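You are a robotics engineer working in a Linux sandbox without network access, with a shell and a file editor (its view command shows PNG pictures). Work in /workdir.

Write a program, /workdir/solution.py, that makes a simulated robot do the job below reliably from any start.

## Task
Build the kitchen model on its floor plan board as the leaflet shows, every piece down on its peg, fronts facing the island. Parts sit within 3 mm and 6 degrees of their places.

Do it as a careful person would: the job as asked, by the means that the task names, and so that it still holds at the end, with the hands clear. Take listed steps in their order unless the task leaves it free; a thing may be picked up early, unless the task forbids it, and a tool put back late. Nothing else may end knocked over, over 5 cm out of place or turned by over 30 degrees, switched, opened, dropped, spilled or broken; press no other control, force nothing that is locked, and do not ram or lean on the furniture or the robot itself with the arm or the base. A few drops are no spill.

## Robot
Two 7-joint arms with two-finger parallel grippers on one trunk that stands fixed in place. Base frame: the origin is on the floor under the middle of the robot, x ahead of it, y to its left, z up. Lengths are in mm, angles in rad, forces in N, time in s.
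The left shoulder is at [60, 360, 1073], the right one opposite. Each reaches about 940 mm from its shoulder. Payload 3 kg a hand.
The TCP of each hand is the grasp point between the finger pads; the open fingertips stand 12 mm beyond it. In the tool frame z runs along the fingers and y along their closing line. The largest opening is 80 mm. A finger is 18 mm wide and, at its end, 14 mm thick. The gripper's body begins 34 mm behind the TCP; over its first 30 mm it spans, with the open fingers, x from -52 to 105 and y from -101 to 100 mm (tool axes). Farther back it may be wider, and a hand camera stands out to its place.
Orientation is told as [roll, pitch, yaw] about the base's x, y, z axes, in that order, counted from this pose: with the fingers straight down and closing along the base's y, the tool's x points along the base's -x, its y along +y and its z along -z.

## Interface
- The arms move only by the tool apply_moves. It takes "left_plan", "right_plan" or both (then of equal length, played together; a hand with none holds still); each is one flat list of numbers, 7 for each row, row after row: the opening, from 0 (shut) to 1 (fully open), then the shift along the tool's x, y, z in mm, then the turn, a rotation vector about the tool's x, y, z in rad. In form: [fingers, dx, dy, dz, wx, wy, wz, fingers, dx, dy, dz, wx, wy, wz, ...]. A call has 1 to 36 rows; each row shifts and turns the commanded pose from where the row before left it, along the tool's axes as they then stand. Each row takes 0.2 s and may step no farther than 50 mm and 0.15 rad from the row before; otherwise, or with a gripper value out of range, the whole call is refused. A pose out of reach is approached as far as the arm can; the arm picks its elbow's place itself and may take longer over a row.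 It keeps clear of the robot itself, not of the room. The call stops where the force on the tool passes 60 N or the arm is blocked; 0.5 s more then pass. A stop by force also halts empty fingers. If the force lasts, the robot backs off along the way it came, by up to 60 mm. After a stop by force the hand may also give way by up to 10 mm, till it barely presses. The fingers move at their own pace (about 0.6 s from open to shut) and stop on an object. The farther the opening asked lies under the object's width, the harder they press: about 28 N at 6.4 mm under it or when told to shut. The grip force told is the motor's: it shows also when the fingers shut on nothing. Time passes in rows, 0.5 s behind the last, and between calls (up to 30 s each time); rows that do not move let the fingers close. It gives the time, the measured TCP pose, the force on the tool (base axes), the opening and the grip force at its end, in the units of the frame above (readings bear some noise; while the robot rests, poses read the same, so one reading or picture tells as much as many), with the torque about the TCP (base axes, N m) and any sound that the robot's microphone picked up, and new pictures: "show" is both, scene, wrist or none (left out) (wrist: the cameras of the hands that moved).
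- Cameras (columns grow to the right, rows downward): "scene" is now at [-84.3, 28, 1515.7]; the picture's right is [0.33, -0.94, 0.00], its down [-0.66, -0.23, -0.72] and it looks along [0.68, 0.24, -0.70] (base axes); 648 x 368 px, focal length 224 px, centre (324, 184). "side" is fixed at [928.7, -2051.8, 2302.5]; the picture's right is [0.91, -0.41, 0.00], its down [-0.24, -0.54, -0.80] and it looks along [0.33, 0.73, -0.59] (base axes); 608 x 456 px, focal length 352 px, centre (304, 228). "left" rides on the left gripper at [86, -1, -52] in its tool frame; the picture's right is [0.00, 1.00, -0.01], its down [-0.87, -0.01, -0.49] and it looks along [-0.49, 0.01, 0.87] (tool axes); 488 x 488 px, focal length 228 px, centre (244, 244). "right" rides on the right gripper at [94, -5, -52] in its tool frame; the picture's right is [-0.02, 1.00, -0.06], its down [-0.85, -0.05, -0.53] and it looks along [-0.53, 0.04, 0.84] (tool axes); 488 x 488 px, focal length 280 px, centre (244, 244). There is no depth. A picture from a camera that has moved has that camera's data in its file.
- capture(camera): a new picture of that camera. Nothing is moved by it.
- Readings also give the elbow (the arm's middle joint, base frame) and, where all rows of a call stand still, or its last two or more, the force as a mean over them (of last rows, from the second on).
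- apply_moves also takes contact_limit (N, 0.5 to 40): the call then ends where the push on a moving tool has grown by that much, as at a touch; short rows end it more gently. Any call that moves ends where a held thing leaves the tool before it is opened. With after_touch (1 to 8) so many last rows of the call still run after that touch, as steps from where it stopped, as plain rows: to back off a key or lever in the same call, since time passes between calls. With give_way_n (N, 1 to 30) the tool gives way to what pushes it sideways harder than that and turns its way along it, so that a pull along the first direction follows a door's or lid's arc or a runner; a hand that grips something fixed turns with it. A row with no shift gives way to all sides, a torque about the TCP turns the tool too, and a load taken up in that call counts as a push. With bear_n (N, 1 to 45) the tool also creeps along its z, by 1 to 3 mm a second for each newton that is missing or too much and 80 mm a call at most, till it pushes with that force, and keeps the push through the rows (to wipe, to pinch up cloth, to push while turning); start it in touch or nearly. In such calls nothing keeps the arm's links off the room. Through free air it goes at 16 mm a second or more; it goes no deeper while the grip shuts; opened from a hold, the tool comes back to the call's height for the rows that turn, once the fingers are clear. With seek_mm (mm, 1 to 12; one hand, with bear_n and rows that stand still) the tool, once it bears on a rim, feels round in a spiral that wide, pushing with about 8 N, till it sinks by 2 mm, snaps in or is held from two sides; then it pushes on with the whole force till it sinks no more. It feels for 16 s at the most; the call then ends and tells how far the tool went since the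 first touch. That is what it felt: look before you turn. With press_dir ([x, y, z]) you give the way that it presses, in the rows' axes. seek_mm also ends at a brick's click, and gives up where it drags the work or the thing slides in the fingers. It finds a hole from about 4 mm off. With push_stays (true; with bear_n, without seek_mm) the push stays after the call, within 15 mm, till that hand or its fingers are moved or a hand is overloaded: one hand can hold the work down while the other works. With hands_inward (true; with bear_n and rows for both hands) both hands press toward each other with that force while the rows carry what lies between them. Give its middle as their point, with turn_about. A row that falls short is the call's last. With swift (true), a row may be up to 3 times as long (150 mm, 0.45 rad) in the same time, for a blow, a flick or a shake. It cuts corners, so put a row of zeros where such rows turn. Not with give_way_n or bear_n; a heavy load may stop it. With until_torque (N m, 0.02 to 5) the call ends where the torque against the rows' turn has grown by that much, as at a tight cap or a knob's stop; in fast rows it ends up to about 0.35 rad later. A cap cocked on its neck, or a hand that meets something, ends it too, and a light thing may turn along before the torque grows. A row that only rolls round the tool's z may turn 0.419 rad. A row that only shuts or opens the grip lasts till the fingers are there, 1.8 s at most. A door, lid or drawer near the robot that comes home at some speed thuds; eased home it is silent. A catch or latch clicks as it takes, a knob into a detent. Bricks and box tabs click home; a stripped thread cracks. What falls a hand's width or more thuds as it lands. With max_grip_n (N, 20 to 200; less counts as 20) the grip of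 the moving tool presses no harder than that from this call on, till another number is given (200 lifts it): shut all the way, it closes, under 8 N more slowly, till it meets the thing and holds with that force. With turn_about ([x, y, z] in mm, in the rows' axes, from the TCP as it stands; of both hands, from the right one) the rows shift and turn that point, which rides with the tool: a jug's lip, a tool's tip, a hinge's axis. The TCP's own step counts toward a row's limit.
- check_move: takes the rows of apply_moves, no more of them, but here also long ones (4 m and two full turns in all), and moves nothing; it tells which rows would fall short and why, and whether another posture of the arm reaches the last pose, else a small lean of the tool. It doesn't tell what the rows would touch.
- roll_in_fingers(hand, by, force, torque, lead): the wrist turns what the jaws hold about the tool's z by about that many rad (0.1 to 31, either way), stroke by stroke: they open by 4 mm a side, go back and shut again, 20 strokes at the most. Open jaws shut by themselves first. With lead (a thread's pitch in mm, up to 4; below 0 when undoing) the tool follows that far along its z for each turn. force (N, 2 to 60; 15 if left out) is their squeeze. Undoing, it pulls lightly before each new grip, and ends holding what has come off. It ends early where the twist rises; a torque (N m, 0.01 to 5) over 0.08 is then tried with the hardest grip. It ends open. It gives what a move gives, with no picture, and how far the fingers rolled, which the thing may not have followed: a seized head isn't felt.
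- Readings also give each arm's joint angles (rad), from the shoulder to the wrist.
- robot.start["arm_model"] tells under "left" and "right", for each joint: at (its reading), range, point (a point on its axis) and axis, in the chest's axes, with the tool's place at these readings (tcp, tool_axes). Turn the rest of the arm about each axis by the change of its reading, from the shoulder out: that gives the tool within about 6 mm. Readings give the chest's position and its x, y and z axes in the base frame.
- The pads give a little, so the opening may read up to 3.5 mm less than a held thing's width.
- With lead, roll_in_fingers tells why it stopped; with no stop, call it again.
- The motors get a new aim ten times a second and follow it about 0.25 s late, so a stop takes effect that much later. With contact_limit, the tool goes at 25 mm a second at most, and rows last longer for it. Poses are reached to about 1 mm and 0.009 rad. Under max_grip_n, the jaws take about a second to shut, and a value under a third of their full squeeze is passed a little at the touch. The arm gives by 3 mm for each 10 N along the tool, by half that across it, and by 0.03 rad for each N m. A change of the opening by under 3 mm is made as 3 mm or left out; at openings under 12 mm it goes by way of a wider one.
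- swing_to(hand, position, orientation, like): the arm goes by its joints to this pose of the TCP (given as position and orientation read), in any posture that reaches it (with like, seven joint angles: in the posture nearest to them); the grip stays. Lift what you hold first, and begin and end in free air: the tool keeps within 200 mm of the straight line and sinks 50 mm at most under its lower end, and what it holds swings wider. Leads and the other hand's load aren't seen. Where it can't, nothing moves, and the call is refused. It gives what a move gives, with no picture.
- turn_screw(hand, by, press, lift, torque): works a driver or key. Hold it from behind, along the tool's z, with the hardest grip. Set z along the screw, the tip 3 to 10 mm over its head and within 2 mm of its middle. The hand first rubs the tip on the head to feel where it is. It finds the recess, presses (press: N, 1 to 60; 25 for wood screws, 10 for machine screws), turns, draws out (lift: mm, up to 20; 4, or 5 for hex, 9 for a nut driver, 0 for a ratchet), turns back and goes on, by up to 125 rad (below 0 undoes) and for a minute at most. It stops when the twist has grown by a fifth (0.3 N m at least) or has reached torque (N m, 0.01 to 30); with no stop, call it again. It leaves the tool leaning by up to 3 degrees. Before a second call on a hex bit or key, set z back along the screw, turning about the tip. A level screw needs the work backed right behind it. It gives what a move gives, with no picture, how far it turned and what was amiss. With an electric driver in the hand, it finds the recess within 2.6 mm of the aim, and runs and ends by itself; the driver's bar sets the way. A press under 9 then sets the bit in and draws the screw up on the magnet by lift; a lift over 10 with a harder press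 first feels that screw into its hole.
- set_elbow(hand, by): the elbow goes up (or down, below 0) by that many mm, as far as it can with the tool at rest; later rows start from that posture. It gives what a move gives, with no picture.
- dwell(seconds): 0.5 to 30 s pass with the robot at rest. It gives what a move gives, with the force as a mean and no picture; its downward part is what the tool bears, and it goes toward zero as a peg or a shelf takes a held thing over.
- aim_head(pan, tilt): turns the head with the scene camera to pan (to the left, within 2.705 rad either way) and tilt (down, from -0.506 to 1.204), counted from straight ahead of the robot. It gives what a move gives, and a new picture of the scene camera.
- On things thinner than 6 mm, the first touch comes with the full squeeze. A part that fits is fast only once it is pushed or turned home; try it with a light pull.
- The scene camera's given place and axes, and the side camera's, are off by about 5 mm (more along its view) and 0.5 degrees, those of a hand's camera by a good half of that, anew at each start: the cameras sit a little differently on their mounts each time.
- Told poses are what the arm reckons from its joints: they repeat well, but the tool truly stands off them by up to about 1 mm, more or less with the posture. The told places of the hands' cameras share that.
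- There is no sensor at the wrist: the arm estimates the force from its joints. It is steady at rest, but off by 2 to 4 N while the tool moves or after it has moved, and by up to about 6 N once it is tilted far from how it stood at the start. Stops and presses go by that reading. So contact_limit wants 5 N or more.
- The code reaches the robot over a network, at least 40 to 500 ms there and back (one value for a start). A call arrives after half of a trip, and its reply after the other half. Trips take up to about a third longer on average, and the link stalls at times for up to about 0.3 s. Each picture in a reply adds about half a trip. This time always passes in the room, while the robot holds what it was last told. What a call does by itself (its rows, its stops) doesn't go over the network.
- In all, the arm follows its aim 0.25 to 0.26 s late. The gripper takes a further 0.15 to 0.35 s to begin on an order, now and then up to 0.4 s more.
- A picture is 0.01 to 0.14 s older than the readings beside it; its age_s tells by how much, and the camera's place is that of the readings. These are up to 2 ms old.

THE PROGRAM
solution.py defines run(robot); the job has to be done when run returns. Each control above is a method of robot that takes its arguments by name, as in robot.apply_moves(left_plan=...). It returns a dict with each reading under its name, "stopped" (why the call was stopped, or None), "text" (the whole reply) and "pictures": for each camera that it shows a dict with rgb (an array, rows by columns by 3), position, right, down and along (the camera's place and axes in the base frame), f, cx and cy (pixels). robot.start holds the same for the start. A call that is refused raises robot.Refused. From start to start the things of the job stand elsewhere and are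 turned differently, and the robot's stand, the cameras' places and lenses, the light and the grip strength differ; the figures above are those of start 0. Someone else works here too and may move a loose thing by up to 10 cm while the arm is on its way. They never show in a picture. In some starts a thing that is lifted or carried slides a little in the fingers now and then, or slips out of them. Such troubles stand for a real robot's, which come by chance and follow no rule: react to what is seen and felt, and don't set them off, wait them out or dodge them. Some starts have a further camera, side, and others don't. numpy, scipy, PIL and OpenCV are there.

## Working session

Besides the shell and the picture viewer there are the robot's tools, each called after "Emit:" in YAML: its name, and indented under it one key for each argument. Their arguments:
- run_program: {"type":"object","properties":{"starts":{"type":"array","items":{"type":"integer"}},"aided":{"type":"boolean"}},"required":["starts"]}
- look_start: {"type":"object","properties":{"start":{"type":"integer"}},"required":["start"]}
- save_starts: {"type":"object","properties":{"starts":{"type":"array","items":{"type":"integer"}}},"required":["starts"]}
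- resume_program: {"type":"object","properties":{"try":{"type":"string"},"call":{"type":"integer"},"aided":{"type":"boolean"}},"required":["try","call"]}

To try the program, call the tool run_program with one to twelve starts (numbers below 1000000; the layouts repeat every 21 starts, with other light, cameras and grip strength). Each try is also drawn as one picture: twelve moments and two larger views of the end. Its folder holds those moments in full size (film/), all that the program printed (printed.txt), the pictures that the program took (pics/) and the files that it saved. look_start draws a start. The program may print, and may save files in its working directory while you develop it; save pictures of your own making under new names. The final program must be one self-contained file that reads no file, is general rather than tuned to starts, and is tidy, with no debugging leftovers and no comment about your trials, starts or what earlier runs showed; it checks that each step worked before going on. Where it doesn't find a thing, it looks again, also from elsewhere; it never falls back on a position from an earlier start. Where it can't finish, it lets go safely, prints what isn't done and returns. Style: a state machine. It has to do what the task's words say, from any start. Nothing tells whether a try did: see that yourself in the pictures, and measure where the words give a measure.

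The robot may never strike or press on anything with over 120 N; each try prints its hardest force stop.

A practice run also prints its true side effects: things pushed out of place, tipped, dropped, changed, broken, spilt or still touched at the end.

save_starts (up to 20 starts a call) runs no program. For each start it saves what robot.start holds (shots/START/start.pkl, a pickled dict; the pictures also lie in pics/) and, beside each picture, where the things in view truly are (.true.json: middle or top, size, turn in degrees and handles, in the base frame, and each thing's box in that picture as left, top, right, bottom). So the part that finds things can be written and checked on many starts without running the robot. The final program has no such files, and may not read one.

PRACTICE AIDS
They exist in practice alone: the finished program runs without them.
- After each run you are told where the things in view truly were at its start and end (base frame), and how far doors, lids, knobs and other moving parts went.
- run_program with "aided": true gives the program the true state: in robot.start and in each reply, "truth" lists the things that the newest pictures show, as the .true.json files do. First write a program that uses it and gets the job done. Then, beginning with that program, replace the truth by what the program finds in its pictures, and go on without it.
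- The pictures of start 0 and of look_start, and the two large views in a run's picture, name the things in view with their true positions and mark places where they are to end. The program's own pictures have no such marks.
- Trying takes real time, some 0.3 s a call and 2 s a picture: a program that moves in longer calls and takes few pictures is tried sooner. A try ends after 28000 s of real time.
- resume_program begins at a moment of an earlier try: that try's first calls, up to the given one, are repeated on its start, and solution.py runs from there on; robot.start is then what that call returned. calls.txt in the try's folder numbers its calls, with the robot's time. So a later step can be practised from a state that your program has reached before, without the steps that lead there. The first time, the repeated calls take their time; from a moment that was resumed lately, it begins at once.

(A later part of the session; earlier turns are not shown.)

```bash
cd /workdir/dev; ls src; wc -l src/*
```

```text
00_head.py
01_dev.py
10_shapes.py
15_model.py
20_edges.py
30_find.py
35_hunt.py
40_arm.py
50_grips.py
60_scene.py
62_lookout.py
65_plan.py
70_job.py
   196 src/00_head.py
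    46 src/01_dev.py
   179 src/10_shapes.py
   149 src/15_model.py
   316 src/20_edges.py
   127 src/30_find.py
   312 src/35_hunt.py
   442 src/40_arm.py
   225 src/50_grips.py
   105 src/60_scene.py
   198 src/62_lookout.py
   475 src/65_plan.py
   453 src/70_job.py
  3223 total
```

```bash
cd /workdir/dev; cat t78.py; grep -n "def \|^class " src/5*.py src/6*.py | head -150
```

```text
from rl import *
import t11
R=Run('037_start124');S=R.scene(573);arms=R.arms();a=arms[0]
for x in arms: t11.fake(x)
P=Planner(S,arms)
a.joints=np.array([0.44,0.97,-0.07,0.75,-0.17,1.55,-1.02]);a.aim=a.tool=R.m[573]['tool'];h=inv(a.tool)@S.poses['microwave']
m=Move(State.GRASP,'microwave',a,[(R.m[568]['tool'],47)],29.95,inv(h),None,np.eye(4))
a.aim=P.way_over(m,h,True).goal
j=P.way_over(m,h,False);print(six(j.goal),six(a.aim))
print([ (six(a.within_reach(shifted(j.goal,z*UP)))[:3].round(),a.clearances(a.within_reach(shifted(j.goal,z*UP))[None],j.body,j.obstacles)) for z in range(0,140,20)])
a.go(j)
src/50_grips.py:10:def grip_zones(name):
src/50_grips.py:28:def turned_zones(name):
src/50_grips.py:39:def zone_grips(axis, span):
src/50_grips.py:58:def hand_costs(arm, tools, gap, obstacles, floor):
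src/50_grips.py:73:class Grips:
src/50_grips.py:76:    def __init__(self, name, shape, scale):
src/50_grips.py:92:    def fit(self, arm, down):
src/50_grips.py:105:    def pad_room(self, tools, width, obstacles):
src/50_grips.py:110:    def rate(self, arm, places, obstacles, floor, among=True):
src/50_grips.py:131:    def rate_tilted(self, arm, T, tilt, obstacles, floor):
src/50_grips.py:149:    def tilting(self, T, grip, tool, width, first):
src/50_grips.py:161:    def tipped(self, T, turn):
src/50_grips.py:165:    def far_edge(self, T, tool):
src/50_grips.py:169:    def lowest(self, T):
src/50_grips.py:186:def face_down(T):
src/50_grips.py:190:def lying(ahead, slope=0.0):
src/50_grips.py:197:def sliding_holds(scale):
src/50_grips.py:207:def scooping(T, scale, floor, inward, finger):
src/60_scene.py:5:class Scene:
src/60_scene.py:8:    def __init__(self, table, board, scale):
src/60_scene.py:14:    def measure(self, board, scale):
src/60_scene.py:21:    def board(self):
src/60_scene.py:24:    def loose(self):
src/60_scene.py:27:    def next_piece(self):
src/60_scene.py:30:    def unseat(self, name):
src/60_scene.py:36:    def forget(self, name):
src/60_scene.py:40:    def riders(self, name):
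src/60_scene.py:43:    def update(self, name, T):
src/60_scene.py:49:    def sits(self, name, T, play):
src/60_scene.py:55:    def seat(self, name):
src/60_scene.py:63:    def boxes(self, name, T=None):
src/60_scene.py:66:    def middle(self, name):
src/60_scene.py:69:    def pieces(self, *without):
src/60_scene.py:72:    def screens(self, *without):
src/60_scene.py:76:    def things(self, *without):
src/60_scene.py:80:    def to_backstop(self, boxes):
src/60_scene.py:84:    def berth(self, point, ahead, slope=SLOPE):
src/60_scene.py:89:    def top(self, height=0.0):
src/60_scene.py:94:    def headroom(self):
src/60_scene.py:98:    def rise_to_clear(self, boxes):
src/60_scene.py:102:    def floor_at(self, points, margin=0.0):
src/62_lookout.py:5:class Lookout:
src/62_lookout.py:8:    def __init__(self, scene, arms):
src/62_lookout.py:14:    def park(self, arm):
src/62_lookout.py:18:    def make_way_for(self, arm):
src/62_lookout.py:21:    def shoot(self, arm):
src/62_lookout.py:26:    def check(self, shot, *without):
src/62_lookout.py:41:    def fit_base(self, name, shot):
src/62_lookout.py:52:    def look(self, points, ways, count, near, arms=None):
src/62_lookout.py:78:    def visit(self, arm, tool):
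src/62_lookout.py:88:    def look_at_board(self, arm):
src/62_lookout.py:94:    def look_over(self, places=None, radius=140.0):
src/62_lookout.py:106:    def look_around(self, names, count):
src/62_lookout.py:116:    def certain(self, name, shots):
src/62_lookout.py:132:    def review_board(self, shots):
src/62_lookout.py:137:        def fitted(guess):
src/62_lookout.py:149:    def confirm(self, name, unmoved):
src/62_lookout.py:152:    def review(self, places, shots):
src/62_lookout.py:174:    def find(self, shots, fallen):
src/62_lookout.py:190:def best_cover(worth, seen, count):
src/65_plan.py:9:class State(enum.Enum):
src/65_plan.py:29:class Move:
src/65_plan.py:48:class Planner:
src/65_plan.py:51:    def __init__(self, scene, arms):
src/65_plan.py:56:    def rate(self, name, places, obstacles, among=True):
src/65_plan.py:63:    def reluctance(self, arm, tools):
src/65_plan.py:69:    def fixtures(self, name):
src/65_plan.py:75:    def picks(self, name, obstacles, tilting):
src/65_plan.py:88:    def hindrance(self, name, points):
src/65_plan.py:98:    def spots(self, name, count, staying):
src/65_plan.py:121:    def places(self, name, turns, count, avoid=None):
src/65_plan.py:133:    def stops(self, name, count, among, avoid):
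src/65_plan.py:141:    def route(self, name, picks, seats, avoid):
src/65_plan.py:163:    def move(self, name, i, tool, share, target):
src/65_plan.py:177:    def opening(self, name, arm, tool, width):
src/65_plan.py:183:    def has_room(self, move, tool):
src/65_plan.py:189:    def approach(self, name, T, load):
src/65_plan.py:197:    def way_in(self, move):
src/65_plan.py:204:    def goal(self, move, held):
src/65_plan.py:208:    def load(self, move, held):
src/65_plan.py:212:    def sag(self, move, held, tool):
src/65_plan.py:216:    def lift(self, move, held, tool):
src/65_plan.py:219:    def way_over(self, move, held, high):
src/65_plan.py:231:    def feasible(self, move):
src/65_plan.py:246:    def forget_rehearsals(self):
src/65_plan.py:250:    def prospects(self, name, places):
src/65_plan.py:255:    def refuge(self, move, held):
src/65_plan.py:268:    def rough_picks(self, name):
src/65_plan.py:281:    def salvage(self, name):
src/65_plan.py:304:    def hand_room(self, arm, stroke):
src/65_plan.py:307:    def scoop(self, T, finger):
src/65_plan.py:313:    def shoves(self, T, margin=0):
src/65_plan.py:330:    def berths(self, margin):
src/65_plan.py:339:    def slide_ways(self, start, goal):
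src/65_plan.py:356:    def slides(self, T, obstacles):
src/65_plan.py:379:    def raise_wall(self, waiting):
src/65_plan.py:391:    def put_back(self):
src/65_plan.py:405:    def blockers(self, name, costs, tools):
src/65_plan.py:416:    def touching(self, boxes, name):
src/65_plan.py:419:    def clearing(self, options, waiting):
src/65_plan.py:428:    def plan(self, name, avoid=None, waiting=()):
src/65_plan.py:451:    def proposal(self, via_table):
src/65_plan.py:465:    def next_move(self, via_table=False):
src/65_plan.py:473:def cheapest(costs, count=16):
```

```bash
cd /workdir/dev; cat src/00_head.py src/01_dev.py
```

```text
"""Builds the kitchen model on its floor plan board, in the order of the leaflet."""
import collections
import contextlib
import copy
import dataclasses
import enum
import itertools

import cv2
import numpy as np
from scipy import ndimage
from scipy.optimize import linear_sum_assignment
from scipy.spatial.transform import Rotation

HANDS = ("left", "right")
UP = np.array([0.0, 0.0, 1.0])
QUARTERS = np.array([[1.0, 0, 0], [0, 1, 0], [-1, 0, 0], [0, -1, 0]])
FINGERS_DOWN = np.diag([-1.0, 1.0, -1.0])


# ---------------------------------------------------------------- poses and boxes

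def unit(v):
    v = np.asarray(v, float)
    return v / np.maximum(np.linalg.norm(v, axis=-1, keepdims=True), 1e-9)


def rot(vector):
    """Rotation matrix of a rotation vector."""
    return cv2.Rodrigues(np.array(vector, float))[0]


def rot_z(angle):
    c, s = np.cos(angle), np.sin(angle)
    return np.array([[c, -s, 0.0], [s, c, 0.0], [0.0, 0.0, 1.0]])


def rotvec(R):
    return Rotation.from_matrix(R).as_rotvec()


def pose(position=(0, 0, 0), R=None):
    T = np.eye(4)
    T[:3, 3] = position
    if R is not None:
        T[:3, :3] = R
    return T


def inv(T):
    return pose(-T[:3, :3].T @ T[:3, 3], T[:3, :3].T)


def apply(T, points):
    return np.asarray(points, float) @ T[:3, :3].T + T[:3, 3]


def shifted(T, by):
    return pose(by) @ T


def nudged(T, step, pivot=None):
    """T shifted by step[:3] and turned by step[3:] about the pivot, all in outer axes."""
    R = rot(step[3:])
    pivot = T[:3, 3] if pivot is None else pivot
    return pose(R @ (T[:3, 3] - pivot) + pivot + step[:3], R @ T[:3, :3])


def yaw_of(T):
    return np.arctan2(T[1, 0], T[0, 0])


def wrap(angle):
    return (angle + np.pi) % (2 * np.pi) - np.pi


def apart(A, B):
    """Distance and angle between two poses."""
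    cosine = (np.sum(A[:3, :3] * B[:3, :3]) - 1) / 2
    return np.linalg.norm(A[:3, 3] - B[:3, 3]), np.arccos(np.clip(cosine, -1, 1))


def between(A, B, share):
    R = A[:3, :3] @ rot(share * rotvec(A[:3, :3].T @ B[:3, :3]))
    return pose(A[:3, 3] + share * (B[:3, 3] - A[:3, 3]), R)


def nearest_on(path, T):
    """The pose of a path that lies nearest to T."""
    options = []
    for A, B in zip(path, path[1:]):
        step = B[:3, 3] - A[:3, 3]
        options.append(between(A, B, np.clip((T[:3, 3] - A[:3, 3]) @ step / (step @ step + 1e-9), 0, 1)))
    return min(options, key=lambda option: apart(option, T)[0])


def ramp(value, none, full):
    return np.clip((value - none) / (full - none), 0, 1)


CORNER_SIGNS = np.array(list(itertools.product((-1.0, 1.0), repeat=3)))


class Boxes:
    """A set of oriented boxes: centres, axes (as columns) and half sizes."""

    def __init__(self, centres=(), axes=(), halves=()):
        self.centres = np.reshape(centres, (-1, 3))
        self.axes = np.reshape(axes, (-1, 3, 3))
        self.halves = np.reshape(halves, (-1, 3))

    @staticmethod
    def spanning(*spans):
        """Boxes from (x0, x1, y0, y1, z0, z1) spans."""
        spans = np.reshape(np.array(spans, float), (-1, 3, 2))
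        return Boxes(spans.mean(2), [np.eye(3)] * len(spans), np.abs(spans[..., 1] - spans[..., 0]) / 2)

    @staticmethod
    def union(sets):
        sets = [Boxes()] + list(sets)
        return Boxes(*(np.concatenate([getattr(b, k) for b in sets]) for k in ("centres", "axes", "halves")))

    def __len__(self):
        return len(self.centres)

    def __add__(self, other):
        return Boxes.union([self, other])

    def __getitem__(self, which):
        return Boxes(self.centres[which], self.axes[which], self.halves[which])

    def at(self, T):
        return Boxes(apply(T, self.centres), T[:3, :3] @ self.axes, self.halves)

    def scaled(self, factor):
        return Boxes(self.centres * factor, self.axes, self.halves * factor)

    def at_each(self, poses):
        """Copies of the boxes at each of the poses, pose after pose."""
        R = poses[:, None, :3, :3]
        return Boxes((R @ self.centres[..., None])[..., 0] + poses[:, None, :3, 3], R @ self.axes,
                     np.tile(self.halves, (len(poses), 1)))

    def grown(self, by):
        return Boxes(self.centres, self.axes, self.halves + by)

    def corners(self):
        return self.centres[:, None] + (CORNER_SIGNS * self.halves[:, None]) @ self.axes.transpose(0, 2, 1)

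    def extents(self):
        return (np.abs(self.axes) @ self.halves[..., None])[..., 0]

    def top(self):
        return np.max(self.centres[:, 2] + self.extents()[:, 2])

    def bottom(self):
        return np.min(self.centres[:, 2] - self.extents()[:, 2])

    def hide(self, eye, points):
        """Which points lie behind one of the boxes, seen from the eye."""
        if not len(self) or not len(points):
            return np.zeros(len(points), bool)
        rays = points - eye
        towards = self.centres - eye
        along = np.clip(towards @ rays.T / np.sum(rays * rays, 1), 0, 1)
        miss = np.sum(towards ** 2, 1)[:, None] - 2 * along * (towards @ rays.T) + along ** 2 * np.sum(rays * rays, 1)
        box, ray = np.nonzero(miss < np.sum(self.halves ** 2, 1)[:, None])
        start = -np.einsum("ni,nij->nj", towards[box], self.axes[box])
        slope = 1 / (np.einsum("ni,nij->nj", rays[ray], self.axes[box]) + 1e-9)
        a, b = (-self.halves[box] - start) * slope, (self.halves[box] - start) * slope
        enter, leave = np.minimum(a, b).max(1), np.maximum(a, b).min(1)
        hidden = np.zeros(len(points), bool)
        hidden[ray[(enter < leave) & (enter < 1) & (leave > 0)]] = True
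        return hidden

    def distances(self, points):
        """How far each point is from the nearest box."""
        local = np.einsum("pbi,bij->pbj", points[:, None] - self.centres, self.axes)
        return np.linalg.norm(np.maximum(np.abs(local) - self.halves, 0), axis=2).min(1, initial=1e3)

    def gaps(self, other, far=60.0):
        """For each pair of boxes a lower bound of the distance, at most `far`; below 0 they overlap."""
        offset = other.centres[None] - self.centres[:, None]
        gaps = (np.abs(offset) - self.extents()[:, None] - other.extents()[None]).max(2, initial=-1e9)
        i, j = np.nonzero(gaps < far)
        if len(i):
            A, B = self.axes[i].transpose(0, 2, 1), other.axes[j].transpose(0, 2, 1)
            crossed = np.cross(A[:, :, None], B[:, None]).reshape(-1, 9, 3) + 1e-4 * A[:, :1]
            lines = np.concatenate([A, B, unit(crossed), unit(offset[i, j] + 1e-4)[:, None]], 1)
            reach = (np.abs(lines @ self.axes[i]) @ self.halves[i][..., None]
                     + np.abs(lines @ other.axes[j]) @ other.halves[j][..., None])
            gaps[i, j] = np.maximum(gaps[i, j], (np.abs(lines @ offset[i, j][..., None]) - reach).max((1, 2)))
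        return np.minimum(gaps, far)

    def gap(self, other, far=60.0):
        return self.gaps(other, far).min(initial=far)
import sys, time, pickle  #DEV
np.set_printoptions(precision=2, suppress=True, linewidth=200)  #DEV
CAP = 3200; LOG = [sys.stdout]; SPY = [None]  #DEV
def log(*a):  #DEV
    print(*[np.round(x, 3) if isinstance(x, (float, np.floating)) or (isinstance(x, tuple) and x and isinstance(x[0], float)) else x for x in a], file=LOG[0], flush=True)  #DEV
def six(T):  #DEV
    return np.concatenate([T[:3, 3], np.degrees(rotvec(T[:3, :3]))])  #DEV
TRUE_NAMES={"corner block":"corner","narrow cabinet block":"narrow cabinet","drawer block":"drawers","dishwasher block":"dishwasher","sink block":"sink","wide cabinet block":"wide cabinet","microwave block":"microwave","fridge block":"fridge","oven block":"oven","pantry block":"pantry","cupboard wall block":"wall","island block":"island","model island slab":"slab","hob block":"hob","model bowl piece":"bowl","model stool piece":"stool","peg rest":"rest","floor plan board":"board"}  #DEV
INJECT = False; DROP = dict(now=False, done=set())  #DEV
def inject(job):  #DEV
    if 'rng' not in DROP: DROP['rng'] = np.random.default_rng(int(abs(job.scene.board.sum()) * 1000)); DROP['late'] = DROP['rng'].random() < .5  #DEV
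    n = job.move.name  #DEV
    if INJECT and n not in DROP['done'] and n in ORDER: DROP['done'].add(n); DROP['now'] = DROP['rng'].random() < (.9 * (n in ORDER[11:]) if DROP['late'] else .4)  #DEV
class Spy:  #DEV
    def __init__(s, r): s.r = r; s.T = {}; s.now = []; s.n = 0; s.file = open('shots.pkl', 'wb'); s.moves = open('moves.pkl', 'wb'); s.note(r.start); pickle.dump({k: v for k, v in r.start.items() if k != 'pictures'}, s.file)  #DEV
    def note(s, rep):  #DEV
        if rep.get('pictures'): s.now = rep.get('truth', [])  #DEV
        for t in rep.get('truth', []) if rep.get('pictures') else []:  #DEV
            n = TRUE_NAMES.get(t['name'])  #DEV
            if n and n != 'stool':  #DEV
                o = s.T.get(n); s.T[n] = t  #DEV
                if o and (np.linalg.norm(np.subtract(o['centre'], t['centre'])) > 2.5 or abs(o['tilt'] - t['tilt']) > 3): log('  TRUE moved', n, o['centre'], '->', t['centre'], o['yaw'], '->', t['yaw'], 'tilt', t['tilt'])  #DEV
    def __getattr__(s, k):  #DEV
        v = getattr(s.r, k)  #DEV
        if k in ('start', 'Refused'): return v  #DEV
        def f(**kw):  #DEV
            if k == 'apply_moves' and DROP['now']:  #DEV
                DROP['now'] = False; key = [q for q in kw if q.endswith('plan')][0]; g = DROP['rng']; rows = list(kw[key][:7 * g.integers(4, 11)]); w = [*g.uniform(-.09, .09, 2), 0]  #DEV
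                rows += [0, 0, 0, -12, 0, 0, 0] * 3 + [0, 0, 0, -4, *w] * 5 + [1, 0, 0, 0, 0, 0, 0] * 5 + [0, 0, 0, 0, *(-x for x in w)] * 5  #DEV
                s.n += 1; rep = v(**{key: [float(x) for x in rows]}); rep['stopped'] = 'INJECTED: the held thing left the tool'; return rep  #DEV
            s.n += 1; rep = v(**kw); s.note(rep); s.cam = kw.get('camera'); return rep  #DEV
        return f  #DEV
def spy(robot):  #DEV
    LOG[0] = open('log.txt', 'w'); SPY[0] = Spy(robot); return SPY[0]  #DEV
def record(scene, shot):  #DEV
    s = SPY[0]  #DEV
    if s: log('  pic', s.n, s.cam); pickle.dump(dict(n=s.n, cam=s.cam, told=shot.told, f=shot.f, centre=shot.centre, mount=shot.mount.copy(), tool=shot.tool, blockers=shot.blockers.__dict__, truth=s.now, scene=scene and dict(table=scene.table, scale=scene.scale, leaflet=scene.leaflet, poses=dict(scene.poses), seated=list(scene.seated))), s.file); s.file.flush()  #DEV
def compare(scene, names):  #DEV
    s = SPY[0]  #DEV
    for n in names if s else ():  #DEV
        ts = [t for t in s.now if TRUE_NAMES.get(t['name']) == 'stool'] if n in STOOLS else [s.T[n]] if n in s.T else []  #DEV
        if ts and n in scene.poses:  #DEV
            c = scene.middle(n); t = min(ts, key=lambda t: np.linalg.norm(c - t['centre'])); m = turns_alike(n)  #DEV
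            log('  ERR' if t in s.now else '  err(old)', n, (c - t['centre']).round(1), 'yaw', round(np.degrees(wrap((yaw_of(scene.poses[n]) - np.radians(t['yaw'])) * m) / m) * (m < 3), 1), 'tilt', round(np.degrees(np.arccos(min(1, scene.poses[n][2, 2]))), 1), t['tilt'])  #DEV
def report():  #DEV
    import resource; log('cpu', time.process_time(), resource.getrusage(0).ru_maxrss // 1024)  #DEV
```

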